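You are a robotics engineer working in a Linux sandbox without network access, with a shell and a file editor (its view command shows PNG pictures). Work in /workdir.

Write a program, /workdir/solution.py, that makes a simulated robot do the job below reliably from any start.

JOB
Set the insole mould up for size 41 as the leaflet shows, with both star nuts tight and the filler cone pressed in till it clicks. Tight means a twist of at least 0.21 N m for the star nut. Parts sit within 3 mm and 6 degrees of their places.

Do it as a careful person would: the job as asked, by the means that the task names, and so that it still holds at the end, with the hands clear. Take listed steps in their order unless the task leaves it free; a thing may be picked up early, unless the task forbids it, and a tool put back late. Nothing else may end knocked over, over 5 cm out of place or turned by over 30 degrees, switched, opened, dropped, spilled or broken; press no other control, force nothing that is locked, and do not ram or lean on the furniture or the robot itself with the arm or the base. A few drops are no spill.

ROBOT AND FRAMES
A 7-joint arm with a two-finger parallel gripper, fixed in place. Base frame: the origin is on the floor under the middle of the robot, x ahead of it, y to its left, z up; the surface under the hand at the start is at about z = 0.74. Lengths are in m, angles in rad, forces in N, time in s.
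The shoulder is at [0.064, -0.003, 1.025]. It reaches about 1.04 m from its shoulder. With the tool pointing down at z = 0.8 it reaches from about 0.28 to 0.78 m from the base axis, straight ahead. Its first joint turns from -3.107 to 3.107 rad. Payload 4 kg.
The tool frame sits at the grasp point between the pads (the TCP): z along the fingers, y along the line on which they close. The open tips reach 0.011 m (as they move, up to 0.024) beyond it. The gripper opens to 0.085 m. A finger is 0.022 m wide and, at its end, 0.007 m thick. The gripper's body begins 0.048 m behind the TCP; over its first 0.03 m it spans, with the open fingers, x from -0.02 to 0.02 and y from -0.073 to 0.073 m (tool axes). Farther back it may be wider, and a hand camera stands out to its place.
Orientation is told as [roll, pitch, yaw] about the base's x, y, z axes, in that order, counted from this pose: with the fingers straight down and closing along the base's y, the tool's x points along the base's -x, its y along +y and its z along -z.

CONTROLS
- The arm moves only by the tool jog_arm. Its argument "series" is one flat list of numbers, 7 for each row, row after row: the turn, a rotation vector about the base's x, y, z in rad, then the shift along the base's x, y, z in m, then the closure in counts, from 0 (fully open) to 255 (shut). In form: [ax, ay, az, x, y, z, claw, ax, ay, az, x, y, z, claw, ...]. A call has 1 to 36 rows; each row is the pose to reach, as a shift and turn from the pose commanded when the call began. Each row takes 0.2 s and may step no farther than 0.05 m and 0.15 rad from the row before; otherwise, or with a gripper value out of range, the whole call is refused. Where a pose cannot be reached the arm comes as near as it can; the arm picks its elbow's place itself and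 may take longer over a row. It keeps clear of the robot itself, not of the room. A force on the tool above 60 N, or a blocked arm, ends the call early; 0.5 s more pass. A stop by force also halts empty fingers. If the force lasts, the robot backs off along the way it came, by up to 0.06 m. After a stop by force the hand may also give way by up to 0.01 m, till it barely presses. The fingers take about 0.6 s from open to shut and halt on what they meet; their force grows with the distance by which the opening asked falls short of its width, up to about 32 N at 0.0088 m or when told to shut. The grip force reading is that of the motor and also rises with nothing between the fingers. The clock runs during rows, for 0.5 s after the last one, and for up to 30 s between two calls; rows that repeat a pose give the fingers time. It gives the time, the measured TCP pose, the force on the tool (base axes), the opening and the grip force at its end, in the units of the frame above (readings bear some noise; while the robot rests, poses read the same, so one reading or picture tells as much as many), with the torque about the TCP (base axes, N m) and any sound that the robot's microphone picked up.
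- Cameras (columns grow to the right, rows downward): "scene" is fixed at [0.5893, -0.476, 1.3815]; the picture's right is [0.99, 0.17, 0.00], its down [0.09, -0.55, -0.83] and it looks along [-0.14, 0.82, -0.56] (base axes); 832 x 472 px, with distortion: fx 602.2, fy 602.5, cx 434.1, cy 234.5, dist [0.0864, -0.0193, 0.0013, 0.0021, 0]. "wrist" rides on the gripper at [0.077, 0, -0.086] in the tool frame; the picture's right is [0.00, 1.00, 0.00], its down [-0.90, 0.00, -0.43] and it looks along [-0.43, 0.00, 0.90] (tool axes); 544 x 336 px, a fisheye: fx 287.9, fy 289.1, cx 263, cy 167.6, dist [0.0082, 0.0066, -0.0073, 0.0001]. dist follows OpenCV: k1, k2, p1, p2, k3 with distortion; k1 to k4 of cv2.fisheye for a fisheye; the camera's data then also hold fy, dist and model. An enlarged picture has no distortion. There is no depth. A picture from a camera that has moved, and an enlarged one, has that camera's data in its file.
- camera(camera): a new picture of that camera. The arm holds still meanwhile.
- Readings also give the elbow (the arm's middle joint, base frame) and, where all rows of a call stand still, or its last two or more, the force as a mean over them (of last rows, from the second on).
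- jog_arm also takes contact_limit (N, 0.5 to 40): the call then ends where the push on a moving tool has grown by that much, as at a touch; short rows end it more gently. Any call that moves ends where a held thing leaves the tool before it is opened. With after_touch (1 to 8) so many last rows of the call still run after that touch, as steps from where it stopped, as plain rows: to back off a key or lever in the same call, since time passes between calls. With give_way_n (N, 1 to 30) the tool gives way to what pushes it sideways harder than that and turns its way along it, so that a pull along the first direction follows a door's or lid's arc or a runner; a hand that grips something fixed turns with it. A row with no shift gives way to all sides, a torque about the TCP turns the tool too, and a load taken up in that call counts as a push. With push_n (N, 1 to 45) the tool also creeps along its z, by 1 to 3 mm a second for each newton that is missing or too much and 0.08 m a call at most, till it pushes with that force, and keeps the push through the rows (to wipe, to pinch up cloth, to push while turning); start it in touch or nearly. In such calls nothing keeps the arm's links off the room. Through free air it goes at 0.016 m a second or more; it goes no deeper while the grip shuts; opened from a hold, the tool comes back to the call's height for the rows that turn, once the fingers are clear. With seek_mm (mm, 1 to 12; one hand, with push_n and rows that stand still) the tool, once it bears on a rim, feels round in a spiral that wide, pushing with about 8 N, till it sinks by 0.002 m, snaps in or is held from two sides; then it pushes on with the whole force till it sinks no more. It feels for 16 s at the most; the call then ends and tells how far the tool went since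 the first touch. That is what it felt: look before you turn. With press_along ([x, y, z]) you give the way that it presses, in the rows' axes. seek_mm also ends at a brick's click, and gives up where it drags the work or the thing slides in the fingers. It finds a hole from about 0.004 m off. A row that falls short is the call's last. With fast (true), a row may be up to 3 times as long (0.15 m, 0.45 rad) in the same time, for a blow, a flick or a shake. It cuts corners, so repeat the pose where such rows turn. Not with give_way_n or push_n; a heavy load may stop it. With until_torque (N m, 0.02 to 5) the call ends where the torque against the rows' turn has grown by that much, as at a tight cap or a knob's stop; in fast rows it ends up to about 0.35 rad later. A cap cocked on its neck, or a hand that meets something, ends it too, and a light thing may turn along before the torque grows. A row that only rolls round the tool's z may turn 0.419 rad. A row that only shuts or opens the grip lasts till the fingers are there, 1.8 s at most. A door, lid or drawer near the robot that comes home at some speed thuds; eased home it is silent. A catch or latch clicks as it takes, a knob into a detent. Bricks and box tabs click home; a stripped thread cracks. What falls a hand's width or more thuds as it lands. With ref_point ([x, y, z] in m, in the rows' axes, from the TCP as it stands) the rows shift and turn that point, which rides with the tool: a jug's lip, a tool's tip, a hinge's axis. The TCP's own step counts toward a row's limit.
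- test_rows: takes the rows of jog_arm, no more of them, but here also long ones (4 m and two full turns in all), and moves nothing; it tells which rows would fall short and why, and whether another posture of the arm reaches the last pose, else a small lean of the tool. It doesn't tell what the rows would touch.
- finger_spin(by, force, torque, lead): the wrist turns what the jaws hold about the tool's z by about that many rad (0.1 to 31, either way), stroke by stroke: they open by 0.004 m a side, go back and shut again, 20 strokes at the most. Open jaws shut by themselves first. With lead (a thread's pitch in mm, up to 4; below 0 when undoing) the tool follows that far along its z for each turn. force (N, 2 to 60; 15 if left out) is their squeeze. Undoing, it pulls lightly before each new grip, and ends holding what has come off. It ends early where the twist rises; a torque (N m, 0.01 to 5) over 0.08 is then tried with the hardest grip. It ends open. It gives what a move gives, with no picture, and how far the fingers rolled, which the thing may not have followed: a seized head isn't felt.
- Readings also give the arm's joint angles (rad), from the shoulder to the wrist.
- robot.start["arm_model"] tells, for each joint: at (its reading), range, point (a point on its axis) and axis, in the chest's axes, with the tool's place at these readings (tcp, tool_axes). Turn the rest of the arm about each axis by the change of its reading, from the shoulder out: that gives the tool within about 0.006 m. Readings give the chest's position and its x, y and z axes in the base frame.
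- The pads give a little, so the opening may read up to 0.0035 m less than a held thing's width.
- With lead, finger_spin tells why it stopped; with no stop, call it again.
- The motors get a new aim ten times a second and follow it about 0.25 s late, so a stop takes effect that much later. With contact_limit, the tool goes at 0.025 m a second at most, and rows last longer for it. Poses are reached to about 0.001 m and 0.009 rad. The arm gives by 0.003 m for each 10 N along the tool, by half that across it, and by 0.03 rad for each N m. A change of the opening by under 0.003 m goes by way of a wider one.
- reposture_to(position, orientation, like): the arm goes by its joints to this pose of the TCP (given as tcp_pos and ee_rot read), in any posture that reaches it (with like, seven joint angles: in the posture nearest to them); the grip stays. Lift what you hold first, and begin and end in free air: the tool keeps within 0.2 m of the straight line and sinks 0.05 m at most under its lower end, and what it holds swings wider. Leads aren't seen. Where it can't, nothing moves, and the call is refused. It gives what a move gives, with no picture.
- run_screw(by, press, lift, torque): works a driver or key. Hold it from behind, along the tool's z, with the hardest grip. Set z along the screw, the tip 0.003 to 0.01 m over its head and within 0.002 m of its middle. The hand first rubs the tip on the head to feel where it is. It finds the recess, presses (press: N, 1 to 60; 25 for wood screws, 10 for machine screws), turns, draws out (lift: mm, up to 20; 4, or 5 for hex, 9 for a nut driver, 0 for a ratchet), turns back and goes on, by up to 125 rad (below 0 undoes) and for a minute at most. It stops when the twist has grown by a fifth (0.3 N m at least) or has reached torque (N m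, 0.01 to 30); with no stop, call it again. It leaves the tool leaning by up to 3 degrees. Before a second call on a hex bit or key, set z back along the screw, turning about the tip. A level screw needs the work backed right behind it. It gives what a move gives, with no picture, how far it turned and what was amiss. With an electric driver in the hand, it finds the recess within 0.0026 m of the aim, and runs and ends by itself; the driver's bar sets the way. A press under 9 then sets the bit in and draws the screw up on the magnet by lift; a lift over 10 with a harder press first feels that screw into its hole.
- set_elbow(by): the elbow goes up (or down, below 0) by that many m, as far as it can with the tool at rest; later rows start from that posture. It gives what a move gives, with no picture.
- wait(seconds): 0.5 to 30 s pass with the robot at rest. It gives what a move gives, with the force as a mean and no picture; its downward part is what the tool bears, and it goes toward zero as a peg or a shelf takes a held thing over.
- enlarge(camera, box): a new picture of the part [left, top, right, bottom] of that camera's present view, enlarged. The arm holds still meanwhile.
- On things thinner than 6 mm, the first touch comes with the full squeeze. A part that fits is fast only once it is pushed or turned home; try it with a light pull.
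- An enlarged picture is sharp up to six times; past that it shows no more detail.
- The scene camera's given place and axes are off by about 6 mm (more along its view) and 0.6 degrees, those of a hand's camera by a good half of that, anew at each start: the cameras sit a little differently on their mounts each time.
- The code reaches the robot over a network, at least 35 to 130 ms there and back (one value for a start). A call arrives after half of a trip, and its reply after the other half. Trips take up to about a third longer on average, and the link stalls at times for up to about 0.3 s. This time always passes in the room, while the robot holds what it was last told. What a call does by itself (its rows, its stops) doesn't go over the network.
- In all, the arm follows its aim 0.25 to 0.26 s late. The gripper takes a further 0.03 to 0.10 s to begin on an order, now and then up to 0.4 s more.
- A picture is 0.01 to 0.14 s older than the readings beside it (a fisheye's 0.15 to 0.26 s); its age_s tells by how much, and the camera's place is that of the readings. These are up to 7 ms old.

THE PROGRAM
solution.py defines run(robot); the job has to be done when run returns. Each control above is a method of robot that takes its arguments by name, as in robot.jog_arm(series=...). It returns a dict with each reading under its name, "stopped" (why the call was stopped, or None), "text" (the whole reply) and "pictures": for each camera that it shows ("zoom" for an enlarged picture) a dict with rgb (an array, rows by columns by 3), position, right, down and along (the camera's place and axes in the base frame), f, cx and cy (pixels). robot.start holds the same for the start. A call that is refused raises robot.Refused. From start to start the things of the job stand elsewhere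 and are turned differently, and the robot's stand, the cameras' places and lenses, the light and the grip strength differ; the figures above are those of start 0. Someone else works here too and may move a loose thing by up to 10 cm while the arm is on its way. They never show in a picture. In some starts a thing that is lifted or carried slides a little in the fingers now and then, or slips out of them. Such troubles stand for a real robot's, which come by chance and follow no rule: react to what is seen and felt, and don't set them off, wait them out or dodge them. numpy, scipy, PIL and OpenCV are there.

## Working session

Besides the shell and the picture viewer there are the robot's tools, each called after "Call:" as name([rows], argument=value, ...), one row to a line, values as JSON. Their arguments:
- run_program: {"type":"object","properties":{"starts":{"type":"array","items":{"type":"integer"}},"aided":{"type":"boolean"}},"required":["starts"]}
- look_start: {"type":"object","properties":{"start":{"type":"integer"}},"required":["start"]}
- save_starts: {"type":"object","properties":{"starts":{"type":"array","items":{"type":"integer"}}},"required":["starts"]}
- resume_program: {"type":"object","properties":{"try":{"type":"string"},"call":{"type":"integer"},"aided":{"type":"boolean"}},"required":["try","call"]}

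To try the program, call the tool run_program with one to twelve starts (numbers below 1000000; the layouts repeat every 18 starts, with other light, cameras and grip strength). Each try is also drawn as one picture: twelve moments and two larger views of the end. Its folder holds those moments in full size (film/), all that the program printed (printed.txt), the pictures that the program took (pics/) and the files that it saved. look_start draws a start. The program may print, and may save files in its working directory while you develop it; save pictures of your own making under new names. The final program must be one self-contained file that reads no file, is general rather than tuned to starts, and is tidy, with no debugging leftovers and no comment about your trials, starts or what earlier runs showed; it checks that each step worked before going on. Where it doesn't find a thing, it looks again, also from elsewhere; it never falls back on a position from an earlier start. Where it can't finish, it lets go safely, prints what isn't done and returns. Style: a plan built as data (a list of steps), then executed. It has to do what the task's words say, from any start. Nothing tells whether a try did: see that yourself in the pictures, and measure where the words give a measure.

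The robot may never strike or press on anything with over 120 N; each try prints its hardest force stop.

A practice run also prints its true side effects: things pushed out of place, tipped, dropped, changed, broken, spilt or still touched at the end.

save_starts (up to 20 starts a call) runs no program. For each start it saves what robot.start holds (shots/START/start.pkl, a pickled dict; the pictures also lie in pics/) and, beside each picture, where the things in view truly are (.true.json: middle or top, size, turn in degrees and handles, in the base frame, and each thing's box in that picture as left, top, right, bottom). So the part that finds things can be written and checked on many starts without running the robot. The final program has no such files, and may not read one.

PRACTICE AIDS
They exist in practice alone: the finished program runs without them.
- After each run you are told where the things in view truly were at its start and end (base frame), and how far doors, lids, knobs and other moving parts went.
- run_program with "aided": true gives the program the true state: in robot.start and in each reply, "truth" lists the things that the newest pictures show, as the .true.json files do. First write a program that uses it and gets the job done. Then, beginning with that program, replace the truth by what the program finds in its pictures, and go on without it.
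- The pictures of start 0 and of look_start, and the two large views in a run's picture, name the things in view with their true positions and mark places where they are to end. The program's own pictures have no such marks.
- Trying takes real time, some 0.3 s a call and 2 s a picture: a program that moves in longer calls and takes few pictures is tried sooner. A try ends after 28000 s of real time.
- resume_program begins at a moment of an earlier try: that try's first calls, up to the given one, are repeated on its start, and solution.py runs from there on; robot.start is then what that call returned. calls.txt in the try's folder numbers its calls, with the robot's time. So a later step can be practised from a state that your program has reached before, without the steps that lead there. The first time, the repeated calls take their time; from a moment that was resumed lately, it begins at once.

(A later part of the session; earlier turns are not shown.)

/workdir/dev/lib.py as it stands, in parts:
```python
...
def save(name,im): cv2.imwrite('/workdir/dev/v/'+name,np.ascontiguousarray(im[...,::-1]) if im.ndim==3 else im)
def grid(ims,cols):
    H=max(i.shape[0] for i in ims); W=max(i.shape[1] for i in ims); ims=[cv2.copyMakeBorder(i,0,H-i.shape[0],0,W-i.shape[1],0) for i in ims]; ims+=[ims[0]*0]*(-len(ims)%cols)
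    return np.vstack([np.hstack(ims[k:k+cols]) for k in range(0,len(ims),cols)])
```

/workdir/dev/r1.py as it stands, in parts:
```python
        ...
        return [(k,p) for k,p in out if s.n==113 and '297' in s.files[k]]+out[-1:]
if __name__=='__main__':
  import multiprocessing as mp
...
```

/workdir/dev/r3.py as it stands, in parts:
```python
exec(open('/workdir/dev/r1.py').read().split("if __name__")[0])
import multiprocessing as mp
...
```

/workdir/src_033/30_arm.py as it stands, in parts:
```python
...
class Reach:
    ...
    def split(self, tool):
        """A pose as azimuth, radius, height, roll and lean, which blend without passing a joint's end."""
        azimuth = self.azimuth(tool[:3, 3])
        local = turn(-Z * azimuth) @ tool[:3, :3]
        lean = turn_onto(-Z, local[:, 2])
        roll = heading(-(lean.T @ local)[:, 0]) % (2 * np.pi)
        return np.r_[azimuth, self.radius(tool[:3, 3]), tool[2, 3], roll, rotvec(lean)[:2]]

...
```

```bash
cd /workdir; cat src/80_finder.py; cat src/75_pilot.py
```

```text
# ---------------------------------------------------------------- looking for things

SURVEY_AZIMUTHS = (8, 30, 52, 74, 96)
CALIBRATION_LOOKS = ((320, 0.32, 0), (265, 0.15, -45), (210, 0.32, 0), (150, 0.15, 45), (95, 0.32, 0), (40, 0.15, 0))
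COLOURED = (HEEL, ARCH, PLUG, BALL, TOE, CONE, NUT, NUT)
FINE = np.array([3, 2, 1, 1]) * MM
COARSE = np.r_[6 * MM, 4 * MM, FINE]
LOOSELY = np.array([8 * MM, 8 * MM, 8 * MM, 15 * DEG, 15 * DEG, 15 * DEG])
TILTS = [np.eye(3)] + [turn(25 * DEG * level(angle * DEG)) for angle in range(0, 360, 60)]
FAINT_MATCH, GOOD_MATCH, SURE_MATCH, PLAIN_MATCH = 0.22, 0.45, 0.7, 0.8
MATCH_LIMITS = {PIN: (0.55, 0.62), PLATE: (0.38, 0.41)}  # the least that will do, and what ends the search


@dataclass
class Match:
    """A pose of a part, how well its outline suits the views, and its rank when lettering and holes count too."""
    quality: float
    rank: float
    frame: np.ndarray


NO_MATCH = Match(0, 0, np.eye(4))


def match(part, frame, views, play, ground, trust):
    kind, reaches = part.kind, FINE if play is RESTING else COARSE
    frame = right_way_round(kind, frame, views, part.frame)
    frame, support = fit(kind, frame, views, play, reaches, ground=None if kind is PLATE else ground)
    frame = right_way_round(kind, frame, views, part.frame)
    colour, sign = (np.mean([test(kind, frame, view) for view in views]) for test in (colour_match, sign_match))
    sunk = 0 if kind is PLATE else -ground.gap(carry(frame, kind.skin), -3).min()
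    quality = trust * support * (0.3 + 0.7 * colour) * (1 - 0.6 * ramp(sunk, 2 * MM, 5 * MM))
    return Match(quality, quality * (0.7 + 0.3 * sign), frame)


def recognise(part, views, place, half, bench):
    """The best match for a part within half of a place. With several views it may lie at any slant."""
    kind, matches, view, ground = part.kind, [], views[0], bench.ground(part)
    for floor in ground.levels(place, half + kind.radius):
        spot = place if kind is PLATE else view.on_level(view.project(place), floor + 10 * MM)
        for frame in search_shape(kind, view, list(stances(kind, spot, floor)), half):
            foot = carry(frame, kind.skin * (1 if kind is PLATE else 0.3))
            borne = abs(ground.under(foot).max() - floor) < 2 * MM
            matches.append(match(part, frame, views, RESTING, ground, 0.7 + 0.3 * borne))
    if kind is PLATE:
        for frame in search_shape(kind, view, list(map(bench.relief(part).tipped, stances(kind, place, 0))), half):
            matches.append(match(part, frame, views, RESTING, ground, 0.92))
    matches.sort(key=lambda found: -found.rank)
    if len(views) > 1 and (matches[0].quality < PLAIN_MATCH or kind is PLATE):
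        for found, tilt in itertools.product(matches[:4], TILTS[:1] if kind is PLATE else TILTS):
            tilted = pose(found.frame[:3, 3], tilt @ found.frame[:3, :3])
            matches.append(match(part, tilted, views, LOOSELY, ground, 0.92))
    rivals = [thing for thing in bench.things
              if thing is not part and (thing.kind is kind or (kind is PIN and thing.kind not in FIXTURES))]
    matches = [found for found in matches if bench.bears(kind, found.frame[:3, 3])
               and all(rival.distance(found.frame[None, :3, 3]) > 2 * MM for rival in rivals)]
    return max(matches, key=lambda found: found.rank, default=NO_MATCH)


class Finder:
    """Keeps the knowledge of the bench up to date."""

    def __init__(self, pilot):
        self.pilot, self.arm, self.reach = pilot, pilot.arm, pilot.reach
        self.bench, self.camera = pilot.bench, pilot.camera

    def overview(self):
        """Pictures of the whole bench from high up."""
        views = []
        for azimuth in SURVEY_AZIMUTHS:
            tool = self.reach.join(azimuth * DEG - 0.12, 0.52, 1.03, 270 * DEG, 0.25, -0.1)
            if self.bench.things:
                self.pilot.travel(tool)
            else:
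                if not views:
                    self.arm.reposture(tool, self.reach.joints(tool))
                self.arm.follow(self.reach.arc(self.arm.aim, tool, 42 * MM), rest=3)
            views.append(self.camera.whole())
        return views

    def note_fixtures(self, views, *kinds):
        for kind in kinds:
            others = [thing for thing in self.bench.things if thing.kind is not kind]
            self.bench.things = others + list(filter(None, [find_fixture(kind, views, others)]))

    def survey(self):
        """Find the mould, calibrate the camera on it and take stock of everything else."""
        views = self.overview()
        self.camera.mount.balance(views)
        self.bench.things = []
        self.note_fixtures(views, LEAFLET, MOULD)
        if not self.bench.all(MOULD):
            raise Setback("the mould is not in sight")
        self.calibrate()
        self.note_fixtures(views, LEAFLET, PARTS_BOARD, LID_BOARD)
        self.sort_out(views)
        self.take_stock(self.bench.loose)

    def calibrate(self):
        """Measure the mould and the camera's true place on the hand together, from all round."""
        mould, views = self.bench.mould, []
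        for roll, distance, along in CALIBRATION_LOOKS:
            point = carry(mould.frame, np.array([along, 0, MOULD_TOP]) * MM)
            if self.pilot.go_and_look(point, distance, (roll, roll - 15, roll + 15)):
                views.append(self.camera.close_up(point, distance / 2))
        if len(views) < 3:
            raise Setback("the mould is out of reach")
        reaches = np.r_[12 * MM, 8 * MM, COARSE, MM]
        mould.frame, support = fit(MOULD, mould.frame, views, RESTING, reaches, calibrate=True)
        if support < GOOD_MATCH:
            raise Setback("the mould does not look as it should")

    def spots(self, kind, views):
        """Places where a part of that kind seems to lie, the likeliest first."""
        leaflet, mould = self.bench.all(LEAFLET), self.bench.all(MOULD)
        if kind is PLATE:
            return [frame[:3, 3] + 40 * MM * Z for frame in search_pattern(PLATE, views, leaflet + mould)]
        chart = Chart(views, BENCH_MIDDLE + Z * (BENCH_Z + 16 * MM), 0.56, 2.5 * MM, leaflet + mould * (kind in DRAB))
        return [place for _, place in colour_spots(kind, chart)]

    def board_places(self, kind):
        """Where the parts board keeps things of that kind, whichever way round it lies."""
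        return [carry(board.frame, np.array([way * x, way * y, 28]) * MM) for board in self.bench.all(PARTS_BOARD)
                for way in (1, -1) for other, (x, y) in BOARD_PLACES if other is kind]

    def unclaimed(self, places, kind, part=None):
        """The places on the bench that lie off all other parts that could be taken for one of that kind."""
        others = [thing for thing in self.bench.things if thing is not part
                  and (thing.kind is kind or (kind in DRAB and thing.kind in DRAB))]
        claims = [(thing.position, 50 * MM if thing.kind is PLATE else 28 * MM) for thing in others]
        return [place for place in places if self.bench.bears(kind, place)
                and all(length((place - centre)[:2]) > radius for centre, radius in claims)]

    def sort_out(self, views):
        """Note roughly where each part is."""
        bench = self.bench
        bench.map_out(views)
        for kind in (PLATE, *COLOURED, PIN, PIN, SPARE_PLUG):
            places = self.unclaimed(self.spots(kind, views) if kind.colour else self.board_places(kind), kind)
            if places:
                bench.things.append(Thing(kind, pose(places[0])))
            for board in bench.all(PARTS_BOARD) * (kind is PLUG and bool(places)):
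                if carry(inverse(board.frame), places[0])[1] > 0:
                    board.frame = board.frame @ flat_pose(0, 0, 0, np.pi)

    def look_at(self, kind, place, half, **where_from):
        """A close look at a place in a list, which is empty if the camera cannot get there."""
        if not self.pilot.go_and_look(place, 0.3 if kind is PLATE else 0.21, **where_from):
            return []
        return [self.camera.close_up(place, half + 1.2 * kind.radius)]

    def examine(self, part, place, half, all_round):
        """The best match for the part round a place, looked at from more sides if asked or in doubt."""
        kind, views = part.kind, self.look_at(part.kind, place, half)
        found = recognise(part, views, place, half, self.bench) if views else NO_MATCH
        doubtful = found.quality < SURE_MATCH or (kind.sign and found.frame[2, 2] < 0.9)
        if found.quality > FAINT_MATCH and (all_round or doubtful):
            half = 15 * MM + min(length((found.frame[:3, 3] - place)[:2]), 20 * MM)
            place, roll = found.frame[:3, 3], self.reach.split(self.arm.aim)[3] / DEG
            for swing in sorted((120, 240), key=lambda swing: abs((roll + swing) % 360 - roll)):
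                views += self.look_at(kind, place, half, rolls=(roll + swing + np.array([0, -25, 25])) % 360)
            found = recognise(part, views, place, half, self.bench)
        return found

    def leads(self, part):
        """Places to look for a part and how widely, from where it was last known to be to anywhere on the bench."""
        kind, last, near, far = part.kind, part.position, 28 * MM, 70 * MM
        yield last, near
        if self.pilot.go_and_look(last, 0.33):
            nearby = [place for place in self.spots(kind, [self.camera.whole()]) if length(place - last) < 0.25]
            yield from ((place, near) for place in self.unclaimed(nearby, kind, part)[:3])
        yield last, far
        places = self.spots(kind, self.overview())[:8] + self.board_places(kind)
        yield from ((place, near) for place in self.unclaimed(places, kind, part))
        ring = [last + 1.6 * far * level(angle * DEG) for angle in range(0, 360, 60)]
        yield from ((place, far) for place in ring if self.bench.inland(place) > -far / 2)

    def locate(self, part, all_round=True):
        """Follow the leads until the part is found."""
        self.arm.open_to(FULL_OPENING)
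        best, (least, enough) = NO_MATCH, MATCH_LIMITS.get(part.kind, (GOOD_MATCH, GOOD_MATCH))
        for place, half in self.leads(part):
            best = max(best, self.examine(part, place, half, all_round), key=lambda found: found.quality)
            if best.quality > enough:
                break
        if best.quality < least:
            raise Setback(f"the {part.kind.name} is not in sight")
        part.frame, part.seen = part.kind.trued(best.frame), True

    def take_stock(self, parts):
        """Note where each of these parts lies. One that does not turn up is searched for again when it is needed."""
        for part in sorted(parts, key=lambda part: self.reach.azimuth(part.position)):
            part.seen = False
            with contextlib.suppress(Setback):
                self.locate(part, all_round=part.kind is PLATE)

    def track_down(self, part):
        """Locate a part and, if it has strayed, the ones round it that it may have knocked."""
        former = part.position
        self.locate(part)
        if length((part.position - former)[:2]) > 15 * MM:
            self.take_stock([other for other in self.bench.loose
                             if other is not part and other.seen and length(other.position - part.position) < 0.1])

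    def close_up(self, part):
        return self.camera.close_up(part.position, 1.2 * part.kind.radius + 8 * MM)

    def confirm(self, part):
        """Look at the part once more from here; tells whether it still lies as it was found."""
        ground = None if part.kind is PLATE else self.bench.ground()
        frame, support = fit(part.kind, part.frame, [self.close_up(part)], RESTING, np.r_[4 * MM, FINE], ground=ground)
        if support < (0.35 if part.kind is PLATE else 0.55):
            return False
        part.frame = frame
        return True

    def fit_base(self, base, views, play, reaches):
        """Fit the mould, or the plate on it, to what shows of it between the parts."""
        parts = [thing for thing in (*self.bench.seated, self.pilot.held) if thing and thing.kind is not PLATE]
        return fit(base.kind, base.frame, views, play, reaches, hiding=parts)

    def mould_is_in_place(self):
        """Whether the mould is where it was, as seen from here."""
        mould = self.bench.mould
        frame, support = self.fit_base(mould, [self.camera.whole()], RESTING, FINE)
        motion = frame @ inverse(mould.frame)
        return support > 0.5 and length(carry(motion, self.arm.position) - self.arm.position) < 2.5 * MM

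    def refind_mould(self):
        """Measure the mould anew, wherever it has got to."""
        mould = self.bench.mould
        for _ in range(2):
            views = [self.camera.close_up(mould.position, 0.16) for roll in (270, 90)
                     if self.pilot.go_and_look(mould.position, 0.3, (roll, roll - 40, roll + 40))]
            frame, support = self.fit_base(mould, views, RESTING, np.r_[10 * MM, COARSE]) if views else (None, 0)
            if support > 0.6:
                if np.linalg.norm(carry(frame, MOULD.skin) - mould.skin, axis=1).max() > 1.2 * MM:
                    self.bench.move_mould(frame)
                return
            found = find_fixture(MOULD, self.overview(), self.bench.all(LEAFLET))
            if found:
                turned = found.frame[:3, 0] @ mould.frame[:3, 0] < 0
                self.bench.move_mould(found.frame @ flat_pose(0, 0, 0, np.pi * turned))
        raise Setback("the mould is not in sight")

    def sits(self, part, view):
        """Whether the view shows the part where it is thought to be in the mould; if so, its pose is refined."""
        kind = part.kind
        floor = BENCH_Z + {PIN: MOULD_TOP, CONE: PLATE_TOP}.get(kind, CAVITY_FLOOR) * MM
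        hiding = [thing for thing in self.bench.seated if thing is not part and thing.kind is not PLATE
                  and length(thing.position - view.eye) < length(part.position - view.eye)]
        frame, support = fit(kind, part.frame, [view], RESTING, FINE, floor=floor, hiding=hiding)
        least, stray = (0.4, 3 * MM) if kind is PLATE else (0.7, 1.6 * MM)
        if (support < least or length(frame[:3, 3] - part.position) > stray
                or (kind.period >= 180 and turn_between(frame, part.frame) > 4 * DEG)
                or (kind is PLUG and sign_match(kind, frame, view) < 0.45)):
            return False
        part.frame = frame
        return True


# ---------------------------------------------------------------- getting about

SIGHT = unit(np.array([-0.25, 0, 1]))  # from the camera to what it looks at, in the tool's axes
HEADROOM = 15 * MM


class Pilot:
    """Takes the hand, and what it holds, over the things on the bench."""

    def __init__(self, arm, reach, bench, camera):
        self.arm, self.reach, self.bench, self.camera = arm, reach, bench, camera
        self.held, self.move = None, None

    def check_hold(self):
        """Make sure that the part is still between the fingers."""
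        if self.held is None:
            return
        part, part.frame = self.held, self.arm.tool @ self.move.grip
        if self.arm.width < self.move.width / 2:
            self.held, part.seen = None, False
            floor = self.bench.ground(part).under(part.position)
            part.frame = shifted(part.frame, Z * (floor + 10 * MM - part.position[2]))
            raise Setback(f"the {part.kind.name} left the fingers")

    def expect(self, arrived, trouble):
        self.check_hold()
        if not arrived:
            raise Setback(trouble)

    def feel_to(self, target, rest=2):
        arrived = self.arm.straight(target, 10 * MM, rest, contact_limit=6)
        nearly = length(self.arm.position - target[:3, 3]) < 1.5 * MM
        self.expect(arrived or nearly, "the hand met something on its way")

    def travel(self, target, descend=True):
        """Up, across and, by feel, down to the target."""
        arm, relief = self.arm, self.bench.relief(self.held)
        points = hand_skin(round(arm.width / MM))[0]
        if self.held:
            points = np.vstack([points, carry(self.move.grip, self.held.kind.skin)])
        path = [arm.aim] + self.reach.arc(arm.aim, target, (30 if self.held else 42) * MM)
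        cruise = HEADROOM + max(step[2, 3] - relief.gap(carry(step, points), WIDE).min() for step in path)
        path = [self.reach.drawn_in(shifted(step, max(cruise - step[2, 3], 0) * Z)) for step in path]
        arrived = arm.follow(line(arm.aim, path[0], 20 * MM) + path[1:], rest=2)
        self.expect(arrived, "the arm was stopped on its way")
        if descend and length(path[-1][:3, 3] - target[:3, 3]) > MM / 10:
            self.feel_to(target)

    def go_and_look(self, point, distance, rolls=range(30, 331, 30)):
        """Bring the camera to that distance from a point, at the handiest of these rolls (degrees)."""
        relief, skin = self.bench.relief(self.held), hand_skin(round(self.arm.width / MM))[0]
        azimuth, now, options = self.reach.azimuth(point), self.reach.split(self.arm.aim)[3], []
        for roll, lean in itertools.product(np.array(rolls) * DEG, np.array([0, 12, 24, 36]) * DEG):
            rotation = self.reach.join(azimuth, 0, 0, roll, 0, -lean)[:3, :3]
            tool = pose(point - rotation @ (distance * SIGHT + self.camera.offset[:3, 3]), rotation)
            if self.reach.slack(tool) > 0.1 and relief.gap(carry(tool, skin), WIDE).min() > HEADROOM:
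                options.append((lean + 0.1 * abs(roll - now) + 0.05 * abs(roll - np.pi), tool))
        if options:
            self.travel(min(options, key=lambda option: option[0])[1])
        return bool(options)
```

```bash
cd /workdir; cat src/30_arm.py; cat src/40_camera.py
```

```text
# ---------------------------------------------------------------- hand and arm

HAND_DOWN = np.diag([-1.0, 1.0, -1.0])
FULL_OPENING = 85 * MM
OPENING_BY_COUNTS = ((0, 40, 80, 120, 160, 200, 240, 255),
                     (85.2, 72.5, 58.2, 45.3, 31.5, 18.2, 5.1, 0.0))
SHUT = 255


def counts(opening):
    claw, width = OPENING_BY_COUNTS
    return float(np.interp(-opening / MM, -np.array(width), claw))


def tip_reach(opening):
    """How far the finger tips stand beyond the TCP."""
    return np.sqrt((57.5 * MM) ** 2 - (opening / 2 - 5.5 * MM) ** 2) - 33 * MM


def hand_down(yaw):
    return turn(Z * yaw) @ HAND_DOWN


def loft(low, high, step):
    """Points on the skin of a body between two rectangles (x0, x1, y0, y1, z), given in mm."""
    low, high = np.array(low, float), np.array(high, float)
    points = []
    for share in np.linspace(0, 1, 2 + int(abs(high[4] - low[4]) / step)):
        x0, x1, y0, y1, z = low + (high - low) * share
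        xs = np.linspace(x0, x1, 2 + int((x1 - x0) / step))
        ys = np.linspace(y0, y1, 2 + int((y1 - y0) / step))
        points += [(x, y, z) for x in xs for y in ys if share == 0 or x in (x0, x1) or y in (y0, y1)]
    return np.array(points) * MM


@lru_cache(maxsize=None)
def finger_pieces(opening_mm):
    """Convex pieces of the fingers as points in the tool frame, each with the room (mm) that it should keep."""
    pad, tip = opening_mm / 2, tip_reach(opening_mm * MM) / MM
    knuckle = 62 + 11 * opening_mm / 85
    finger = [(loft((-11, 11, pad, pad + 7, tip), (-11, 11, pad, pad + 7, tip - 38), 6), 0),
              (loft((-7.5, 7.5, pad + 8, pad + 12, tip - 6), (-8, 8, pad + 8, pad + 14, tip - 38), 8), 0),
              (loft((-14, 14, pad, pad + 14, tip - 38), (-18, 18, pad, pad + 30, tip - 48), 9), 2),
              (loft((-18, 18, pad, pad + 31, tip - 52), (-19, 19, 20, knuckle, tip - 92), 12), 3)]
    return finger + [(points * (1, -1, 1), room) for points, room in finger]


@lru_cache(maxsize=None)
def hand_skin(opening_mm):
    """Points on the whole hand in the tool frame, and the room that each should keep."""
    pieces = list(finger_pieces(opening_mm))
    pieces += [(loft((-56, -30, -17, 17, -82), (-56, -30, -17, 17, -122), 14), 8),
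               (loft((64, 92, -16, 16, -80), (45, 100, -16, 16, -115), 14), 8),
               (loft((40, 78, -43, 43, -136), (40, 78, -43, 43, -172), 22), 8)]
    ring = outline(*circle(46 * MM), 18 * MM)[0]
    pieces += [(at_height(ring * (0.85 if z > -140 else 1), z * MM), 8) for z in range(-100, -350, -30)]
    return (np.vstack([points for points, _ in pieces]),
            np.concatenate([np.full(len(points), room * MM) for points, room in pieces]))


class Reach:
    """What the arm can reach with its elbow up."""

    def __init__(self, start):
        model = start["arm_model"]
        points = np.array(model["point"]) + start["chest position"]
        self.shoulder = np.array([points[0, 0], points[0, 1], points[1, 2]])
        self.upper = length(points[3] - points[1])
        self.fore = length(points[5] - points[3])
        self.hand = length(np.array(model["tcp"]) + start["chest position"] - points[5])

    def azimuth(self, point):
        return heading(point - self.shoulder)

    def radius(self, point):
        return length((point - self.shoulder)[:2])

    def spare(self, tool):
        """How much farther the wrist could go out, for one pose or many."""
        wrist = tool[..., :3, 3] - self.hand * tool[..., :3, 2] - self.shoulder
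        return self.upper + self.fore - 4 * MM - np.linalg.norm(wrist, axis=-1)

    def drawn_in(self, tool):
        """The pose, moved toward the shoulder if it is not well within reach."""
        return shifted(tool, 1.1 * min(self.spare(tool) - 6 * MM, 0) * level(self.azimuth(tool[:3, 3])))

    def joints(self, tool):
        """The seven joint angles for a pose within reach."""
        axis = tool[:3, 2]
        wrist = tool[:3, 3] - self.hand * axis - self.shoulder
        span, out = length(wrist), unit(wrist)
        along = min((span ** 2 + self.upper ** 2 - self.fore ** 2) / (2 * span), self.upper)
        elbow = along * out + np.sqrt(self.upper ** 2 - along ** 2) * unit(Z - out[2] * out)
        forearm, left = unit(wrist - elbow), level(heading(wrist) + np.pi / 2)
        hinge = unit(cross(forearm, axis))
        return np.array([heading(wrist), angle_about(Z, elbow, left), 0, angle_between(elbow, forearm),
                         angle_about(left, hinge, -forearm), angle_between(forearm, axis),
                         angle_about(-hinge, tool[:3, 1], -axis)])

    def slack(self, tool):
        """About the angle by which the tightest joint is inside its useful range."""
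        spare = 12 * self.spare(tool)
        if spare <= 0:
            return spare
        _, _, _, fold, twist, bend, roll = self.joints(tool)
        return min(spare, 2.4 - fold, 1.7 - abs(twist), 1.98 - bend, bend - 0.3, 2.92 - abs(roll))

    def split(self, tool):
        """A pose as azimuth, radius, height, roll and lean, which blend without passing a joint's end."""
        azimuth = self.azimuth(tool[:3, 3])
        local = turn(-Z * azimuth) @ tool[:3, :3]
        lean = turn_onto(-Z, local[:, 2])
        roll = heading(-(lean.T @ local)[:, 0]) % (2 * np.pi)
        return np.r_[azimuth, self.radius(tool[:3, 3]), tool[2, 3], roll, rotvec(lean)[:2]]

    def join(self, azimuth, radius, height, roll, lean_side, lean_in):
        position = self.shoulder * (1, 1, 0) + radius * level(azimuth) + height * Z
        return pose(position, turn(Z * azimuth) @ turn([lean_side, lean_in, 0]) @ hand_down(roll))

    def arc(self, start, end, step):
        a, b = self.split(start), self.split(end)
        span = np.abs(b - a)
        travel = length([span[0] * max(a[1], b[1]), span[1], span[2]])
        count = int(1 + max(travel / step, (abs(b[0] - a[0] + b[3] - a[3]) + length(span[4:])) / (3 * step)))
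        return [self.join(*(a + (b - a) * k / count)) for k in range(1, count + 1)]


def line(start, end, step):
    shift, swing = end[:3, 3] - start[:3, 3], rotvec(end @ inverse(start))
    count = int(1 + max(length(shift) / step, length(swing) / 0.14))
    return [pose(start[:3, 3] + shift * k / count, turn(swing * k / count) @ start[:3, :3])
            for k in range(1, count + 1)]


class Arm:
    """The robot's controls, with poses in place of rows."""

    def __init__(self, robot):
        self.robot = robot
        self.claw, self.latch = 0.0, None
        self.note(robot.start)
        self.aim = self.tool

    def note(self, reply):
        self.reply = reply
        self.tool = pose(reply["tcp_pos"], Rotation.from_euler("xyz", reply["ee_rot"]).as_matrix() @ HAND_DOWN)
        self.width = reply["width"]
        heard = re.findall(r"snap|pop", "".join(re.findall(r"heard: .*", reply["text"])))
        self.latch = heard[-1] if heard else self.latch
        return reply

    @property
    def position(self):
        return self.tool[:3, 3]

    def rows(self, rows, **options):
        series = [float(value) for row in rows for value in row]
        return self.note(self.robot.jog_arm(series=series, **options))

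    def follow(self, poses, rest=0, **options):
        """Go through the poses; tells whether the arm got to the last one."""
        path = [step for a, b in zip([self.aim, *poses], poses) for step in line(a, b, 48 * MM)] + [poses[-1]] * rest
        while path:
            rows = []
            while path and len(rows) < 36:
                swing = rotvec(path[0] @ inverse(self.aim))
                if rows and length(swing) > 2.8:
                    break
                last = path.pop(0)
                rows.append([*swing, *(last[:3, 3] - self.aim[:3, 3]), self.claw])
            reply = self.rows(rows, **options)
            if reply["stopped"] or "out of reach" in reply["text"]:
                self.aim = self.tool
                return False
            self.aim = last
        if rest and (length(self.aim[:3, 3] - self.position) > 3 * MM or turn_between(self.aim, self.tool) > 0.03):
            self.aim = self.tool
        return True

    def straight(self, target, step=20 * MM, rest=0, **options):
        return self.follow(line(self.aim, target, step), rest, **options)

    def shift(self, offset, step=20 * MM, rest=0, **options):
        return self.straight(shifted(self.aim, offset), step, rest, **options)

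    def settle(self, target, point=(0, 0, 0)):
        """Correct the aim until a point that rides with the tool is where the target pose puts it."""
        for _ in range(4):
            miss, swing = carry(target, point) - carry(self.tool, point), rotvec(target @ inverse(self.tool))
            if length(miss) < 0.6 * MM and length(swing) < 0.012:
                break
            turned = pose(self.aim[:3, 3], turn(swing) @ self.aim[:3, :3])
            self.follow([shifted(turned, carry(self.aim, point) + miss - carry(turned, point))], rest=2)
        self.aim = target

    def reposture(self, target, joints):
        orientation = Rotation.from_matrix(target[:3, :3] @ HAND_DOWN).as_euler("xyz")
        self.note(self.robot.reposture_to(position=target[:3, 3].tolist(), orientation=orientation.tolist(),
                                          like=joints.tolist()))
        self.wait()
        self.aim = self.tool

    def grip(self, claw):
        self.claw = claw
        self.rows([[0] * 6 + [claw]])

    def open_to(self, opening):
        if abs(counts(opening) - self.claw) > 1:
            self.grip(counts(opening))

    def wait(self, seconds=0.5):
        return self.note(self.robot.wait(seconds=seconds))


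# ---------------------------------------------------------------- pictures

def camera_frame(picture):
    u, _, vt = np.linalg.svd(np.c_[picture["right"], picture["down"], picture["along"]])
    return pose(picture["position"], u @ vt)


class Mount:
    """How the camera truly sits, relative to where it is said to sit, and how it renders grey."""

    def __init__(self):
        self.offsets = np.zeros(6)
        self.grey = np.zeros(3, np.float32)

    @property
    def error(self):
        return pose(self.offsets[:3], turn(self.offsets[3:]))

    def balance(self, views):
        """Take the colour cast and the exposure from the green bench top."""
        tones = np.vstack([view.raw_tones[::3, ::3].reshape(-1, 3) for view in views])
        tones = tones[(tones[:, 0] + tones[:, 1] < -0.2) & (tones[:, 0] < 0)]
        if len(tones) < 500:
            raise Setback("the bench is not in sight")
        bench = np.median(tones, axis=0)
        bench = np.median(tones[np.linalg.norm(tones[:, :2] - bench[:2], axis=1) < 0.08], axis=0)
        self.grey = np.float32(bench - (*BENCH_CAST, 0))


class View:
    """A picture with its camera's geometry."""

    def __init__(self, picture, mount, tool=None, opening=FULL_OPENING):
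        self.rgb = np.asarray(picture["rgb"])
        self.stated = camera_frame(picture)
        self.mount, self.tool, self.opening = mount, tool, opening
        self.focal = np.array([picture["f"], picture.get("fy", picture["f"])])
        self.centre = np.array([picture["cx"], picture["cy"]])
        self.model = picture.get("model")
        self.dist = np.array(picture.get("dist", np.zeros(5)), float)
        self.size = np.array(self.rgb.shape[1::-1])

    @property
    def frame(self):
        return self.stated @ self.mount.error

    @property
    def eye(self):
        return self.frame[:3, 3]

    def pixels(self, local):
        """Pixels of points given in the camera's own frame."""
        xy, z, k = local[..., :2], local[..., 2:], self.dist
        if self.model == "fisheye":
            radius = np.linalg.norm(xy, axis=-1, keepdims=True) + 1e-12
            angle = np.minimum(np.arctan2(radius, z), 1.4)
            xy = xy / radius * angle * (1 + np.polyval(np.r_[k[3::-1], 0], angle ** 2))
        else:
            xy = np.clip(xy / np.maximum(z, 1e-3), -2.5, 2.5)
            if self.model:
                square = np.minimum((xy ** 2).sum(-1, keepdims=True), 2)
                xy = xy * (1 + k[0] * square + k[1] * square ** 2)
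        return self.centre + self.focal * xy

    def project(self, points):
        return self.pixels(carry(inverse(self.frame), points))

    def rays(self, pixels):
        goal = (np.asarray(pixels, float) - self.centre) / self.focal
        guess = goal.copy()
        for _ in range(6):
            if self.model == "fisheye":
                angle = np.linalg.norm(guess, axis=-1, keepdims=True)
                local = np.concatenate([unit(guess) * np.sin(angle), np.cos(angle)], -1)
            else:
                local = np.concatenate([guess, np.ones_like(guess[..., :1])], -1)
            guess = guess + goal - (self.pixels(local) - self.centre) / self.focal
        return unit(local) @ self.frame[:3, :3].T

    def on_level(self, pixels, z):
        rays = self.rays(pixels)
        return self.eye + rays * (z - self.eye[2]) / np.minimum(rays[..., 2:], -1e-3)

    def scale(self, point):
        """Pixels for each metre at that point."""
        return self.focal[0] / length(point - self.eye)

    def inside(self, pixels, border=0):
        return ((pixels >= border) & (pixels <= self.size - 1 - border)).all(-1)

    def sample(self, image, pixels):
        pixels = np.asarray(pixels, np.float32)
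        grid = pixels if pixels.ndim == 3 else pixels.reshape(-1, 1, 2)
        values = cv2.remap(image, grid, None, cv2.INTER_LINEAR)
        return values.reshape(pixels.shape[:-1] + image.shape[2:])

    @cached_property
    def raw_tones(self):
        """Redness, blueness and brightness on a log scale, so that shade leaves the first two alone."""
        red, green, blue = np.log(cv2.GaussianBlur(np.float32(self.rgb), (0, 0), 0.6) + 10).transpose(2, 0, 1)
        return np.dstack([red - green, blue - green, (red + green + blue) / 3])

    def tones(self, blur=0.0):
        tones = self.raw_tones - self.mount.grey
        return cv2.GaussianBlur(tones, (0, 0), blur) if blur > 0.4 else tones

    def cover(self, clouds, margin):
        """A mask of what lies behind each of these convex clouds of points."""
        mask = np.zeros(self.rgb.shape[:2], np.uint8)
        for cloud in clouds:
            cloud = cloud[(cloud - self.eye) @ self.frame[:3, 2] > 5 * MM]
            if len(cloud) > 2:
                hull = cv2.convexHull(np.int32(np.round(self.project(cloud))))
                cv2.fillConvexPoly(mask, hull, 1)
                cv2.polylines(mask, [hull], True, 1, 1 + int(2 * margin * self.focal[0]))
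        return mask

    def open_area(self, things=(), margin=0.02):
        """A mask of the pixels that neither the fingers nor these things hide."""
        fingers = [carry(self.tool, points) for points, _ in finger_pieces(round(self.opening / MM))]
        return np.float32(1 - self.cover(fingers + [thing.skin for thing in things], margin))


class HandCamera:
    def __init__(self, robot, arm):
        self.robot, self.arm, self.mount = robot, arm, Mount()
        self.lens = View(robot.start["pictures"]["wrist"], self.mount)
        self.offset = inverse(arm.tool) @ self.lens.stated

    def view(self, picture):
        view = View(picture, self.mount, self.arm.tool, self.arm.width)
        view.stated = self.arm.tool @ self.offset
        return view

    def whole(self):
        return self.view(self.robot.camera(camera="wrist")["pictures"]["wrist"])

    def close_up(self, point, radius):
        """An enlarged picture of what lies within that radius of a point."""
        self.lens.stated = self.arm.tool @ self.offset
        half = max(round(radius * self.lens.scale(point)), 46)
        if 2 * half >= self.lens.size.min():
            return self.whole()
        middle = np.clip(np.round(self.lens.project(point)), half, self.lens.size - half)
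        box = [int(side) for side in (*(middle - half), *(middle + half))]
        return self.view(self.robot.enlarge(camera="wrist", box=box)["pictures"]["zoom"])


class Chart:
    """Views laid flat on one level of the room."""

    def __init__(self, views, centre, half, cell, hiding=(), margin=0.02):
        self.cell, self.middle = cell, round(half / cell)
        steps = np.arange(-self.middle, self.middle + 1) * cell
        self.points = centre + np.stack(np.broadcast_arrays(steps[:, None], steps[None], 0.0), -1)
        self.layers = []
        for view in views:
            pixels = view.project(self.points)
            steep = ramp(unit(view.eye - self.points)[..., 2], 0.4, 0.9) ** 2
            weight = view.sample(view.open_area(hiding, margin), pixels) * view.inside(pixels, 1) * steep
            self.layers.append((view.sample(view.tones(0.4 * cell * view.scale(centre)), pixels), np.float32(weight)))

    @cached_property
    def weight(self):
        return sum(weight for _, weight in self.layers)

    @cached_property
    def work_top(self):
        """How much each cell looks like the bench, a board or the mould."""
        tests = BENCH_GREEN, WOOD, PALE
        return np.maximum(self.share(lambda tones: np.maximum.reduce([test(tones) for test in tests])), 0)

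    def share(self, colour):
        """How much each cell is of that colour: from -1 to 1, and 0 where nothing was seen."""
        return np.float32(sum((2 * colour(tones) - 1) * weight for tones, weight in self.layers) / (self.weight + 0.02))

    def sweep(self, maps, offsets, weights, half):
        """The weighted sum of each map at its offset, for every cell within half of the middle."""
        span = round(half / self.cell)
        total = np.zeros((2 * span + 1,) * 2, np.float32)
        margin = self.middle - span
        corners = np.clip(np.int32(np.round(offsets[:, :2] / self.cell)) + margin, 0, 2 * margin)
        for image, (i, j), weight in zip(maps, corners, np.float32(weights)):
            total += weight * image[i:i + len(total), j:j + len(total)]
        return total

    def peaks(self, scores, apart):
        """Score, place and index of each of a sweep's summits, the highest first."""
        highest = ndimage.maximum_filter(scores, 1 + 2 * round(apart / self.cell))
        summits = np.argwhere((scores > 0) & (scores >= highest))
        found = [(float(scores[i, j]), self.place(scores, (i, j)), (i, j)) for i, j in summits]
        return sorted(found, key=lambda peak: -peak[0])

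    def place(self, scores, index):
        i, j = np.array(index) + self.middle - len(scores) // 2
        return self.points[i, j]
```

```bash
cd /workdir; ls runs/036_start131/pics/*.png | wc -l; ls runs/036_start131/pics/*.png | tail -14; head -5 runs/036_start131/calls.txt; tail -22 runs/036_start131/calls.txt | cut -c1-200; ls shots | tr '\n' ' '; cat dev/lib.py; ls dev
```

```text
170
runs/036_start131/pics/505_zoom.png
runs/036_start131/pics/519_zoom.png
runs/036_start131/pics/522_zoom.png
runs/036_start131/pics/524_zoom.png
runs/036_start131/pics/526_zoom.png
runs/036_start131/pics/528_zoom.png
runs/036_start131/pics/531_zoom.png
runs/036_start131/pics/544_zoom.png
runs/036_start131/pics/548_zoom.png
runs/036_start131/pics/556_wrist.png
runs/036_start131/pics/559_zoom.png
runs/036_start131/pics/567_wrist.png
runs/036_start131/pics/570_zoom.png
runs/036_start131/pics/579_zoom.png
1 4.9 s reposture_to
2 6.0 s wait
3 7.5 s jog_arm
4 7.6 s camera
5 9.8 s jog_arm
504 1289.3 s enlarge
505 1290.6 s jog_arm
506 1291.8 s jog_arm
507 1293.1 s jog_arm
508 1294.3 s jog_arm
509 1297.1 s jog_arm
510 1298.5 s jog_arm
511 1300.1 s jog_arm
512 1300.2 s camera
513 1301.7 s jog_arm
514 1303.8 s jog_arm
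515 1303.9 s enlarge
516 1305.3 s jog_arm
517 1306.5 s jog_arm
518 1309.3 s jog_arm
519 1310.6 s jog_arm
520 1313.5 s jog_arm
521 1314.9 s jog_arm
522 1315.9 s jog_arm
523 1317.9 s jog_arm
524 1318.0 s enlarge
525 1319.5 s jog_arm
0 1 10 100 101 102 103 104 105 106 107 108 109 11 110 111 112 113 114 115 116 117 118 119 12 120 121 122 123 13 14 15 16 17 18 19 2 20 21 22 23 24 25 26 27 28 29 3 30 31 32 33 34 35 36 37 4 40 41 43 44 46 47 5 50 52 6 7 8 9 import glob,pickle,json,sys,time
DEBUG=0
src=''.join(open(f).read() for f in sorted(glob.glob('/workdir/src/*.py')))
exec(compile(src,'solution_all','exec'))
open('/tmp/solution_all.py','w').write(src)
np.set_printoptions(precision=2,suppress=True,linewidth=200)
LOGS={int(f.split('start')[1].split('/')[0]):f for f in sorted(glob.glob('/workdir/runs/01[23]_start*/log.pkl'))}
def load(n): return pickle.load(open(LOGS[n],'rb'))
def truth(n):
    T={}
    for k in (n,n%18,n%18+18):
        for f in glob.glob(f'/workdir/shots/{k}/pics/*.true.json'):
            for t in json.load(open(f))['things']: T.setdefault((t['name'],tuple(t['centre'][:2])),t)
    return list(T.values())
def tframe(t): return flat_pose(*t['centre'],t['yaw']*DEG)
def ortho(v,frame,z,hx,hy,res):
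    gx,gy=np.meshgrid(np.arange(-hx,hx+res/2,res),np.arange(hy,-hy-res/2,-res)); P=carry(frame,np.stack([gx,gy,gx*0],-1)); P[...,2]=z
    return v.sample(v.rgb,v.project(P))
def save(name,im): cv2.imwrite('/workdir/dev/v/'+name,np.ascontiguousarray(im[...,::-1]) if im.ndim==3 else im)
def grid(ims,cols):
    H=max(i.shape[0] for i in ims); W=max(i.shape[1] for i in ims); ims=[cv2.copyMakeBorder(i,0,H-i.shape[0],0,W-i.shape[1],0) for i in ims]; ims+=[ims[0]*0]*(-len(ims)%cols)
    return np.vstack([np.hstack(ims[k:k+cols]) for k in range(0,len(ims),cols)])
an.sh
b1.py
b2.py
b3.py
b4.py
b5.py
base.py
build.sh
c1.py
c2.py
c3.py
c4.py
c5.py
c6.py
clean_031.py
clean_033.py
cs.py
e1.py
e2.py
e3.py
e4.py
e5.py
e6.py
e7.py
e8.py
ed.py
g1.py
geo.py
he16.npy
lib.py
m0.py
m1.py
m2.py
m3.py
m4.py
mont.py
p1.py
p2.py
p3.py
q1.py
q2.py
r1.py
r2.py
r3.py
rp.py
t1.py
t2.py
t3.py
t4.py
t5.py
t6.py
t7.py
tab.py
tab2.py
tr.sh
v
v1.py
v2.py
v3.py
v4.py
v5.py
v6.py
w1.py
w2.py
w3.py
w4.py
w5.py
w6.py
w7.py
w8.py
w9.py
wrap.py
```

Call:
save_starts(starts=[124,125,126,127,128,129,130,131,132,133,134,135,136,137,138,139,140,141])

```text
shots/124: start.pkl, pics/000_scene.true.json, pics/000_wrist.true.json
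shots/125: start.pkl, pics/000_scene.true.json, pics/000_wrist.true.json
shots/126: start.pkl, pics/000_scene.true.json, pics/000_wrist.true.json
shots/127: start.pkl, pics/000_scene.true.json, pics/000_wrist.true.json
shots/128: start.pkl, pics/000_scene.true.json, pics/000_wrist.true.json
shots/129: start.pkl, pics/000_scene.true.json, pics/000_wrist.true.json
shots/130: start.pkl, pics/000_scene.true.json, pics/000_wrist.true.json
shots/131: start.pkl, pics/000_scene.true.json, pics/000_wrist.true.json
shots/132: start.pkl, pics/000_scene.true.json, pics/000_wrist.true.json
shots/133: start.pkl, pics/000_scene.true.json, pics/000_wrist.true.json
shots/134: start.pkl, pics/000_scene.true.json, pics/000_wrist.true.json
shots/135: start.pkl, pics/000_scene.true.json, pics/000_wrist.true.json
shots/136: start.pkl, pics/000_scene.true.json, pics/000_wrist.true.json
shots/137: start.pkl, pics/000_scene.true.json, pics/000_wrist.true.json
shots/138: start.pkl, pics/000_scene.true.json, pics/000_wrist.true.json
shots/139: start.pkl, pics/000_scene.true.json, pics/000_wrist.true.json
shots/140: start.pkl, pics/000_scene.true.json, pics/000_wrist.true.json
shots/141: start.pkl, pics/000_scene.true.json, pics/000_wrist.true.json
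```

```bash
cd /workdir; cat > dev/s1.py <<'EOF'
exec(open('/workdir/dev/r1.py').read().split("if __name__")[0])
d=sys.argv[1]; a,b=int(sys.argv[2]),int(sys.argv[3])
fs=[f for f in sorted(glob.glob(d+'/pics/*.png')) if '000_' not in f][a:b]
ims=[]
for f in fs:
    im=cv2.imread(f); s=200/max(im.shape[:2]); im=cv2.resize(im,None,fx=s,fy=s,interpolation=cv2.INTER_AREA)
    cv2.putText(im,f.split('/')[-1][:5],(2,14),0,.5,(255,255,255),2); ims.append(im[...,::-1])
save('s1.png',grid(ims,9))
EOF
python dev/s1.py runs/036_start131 11 74
```

```text
(no output)
```

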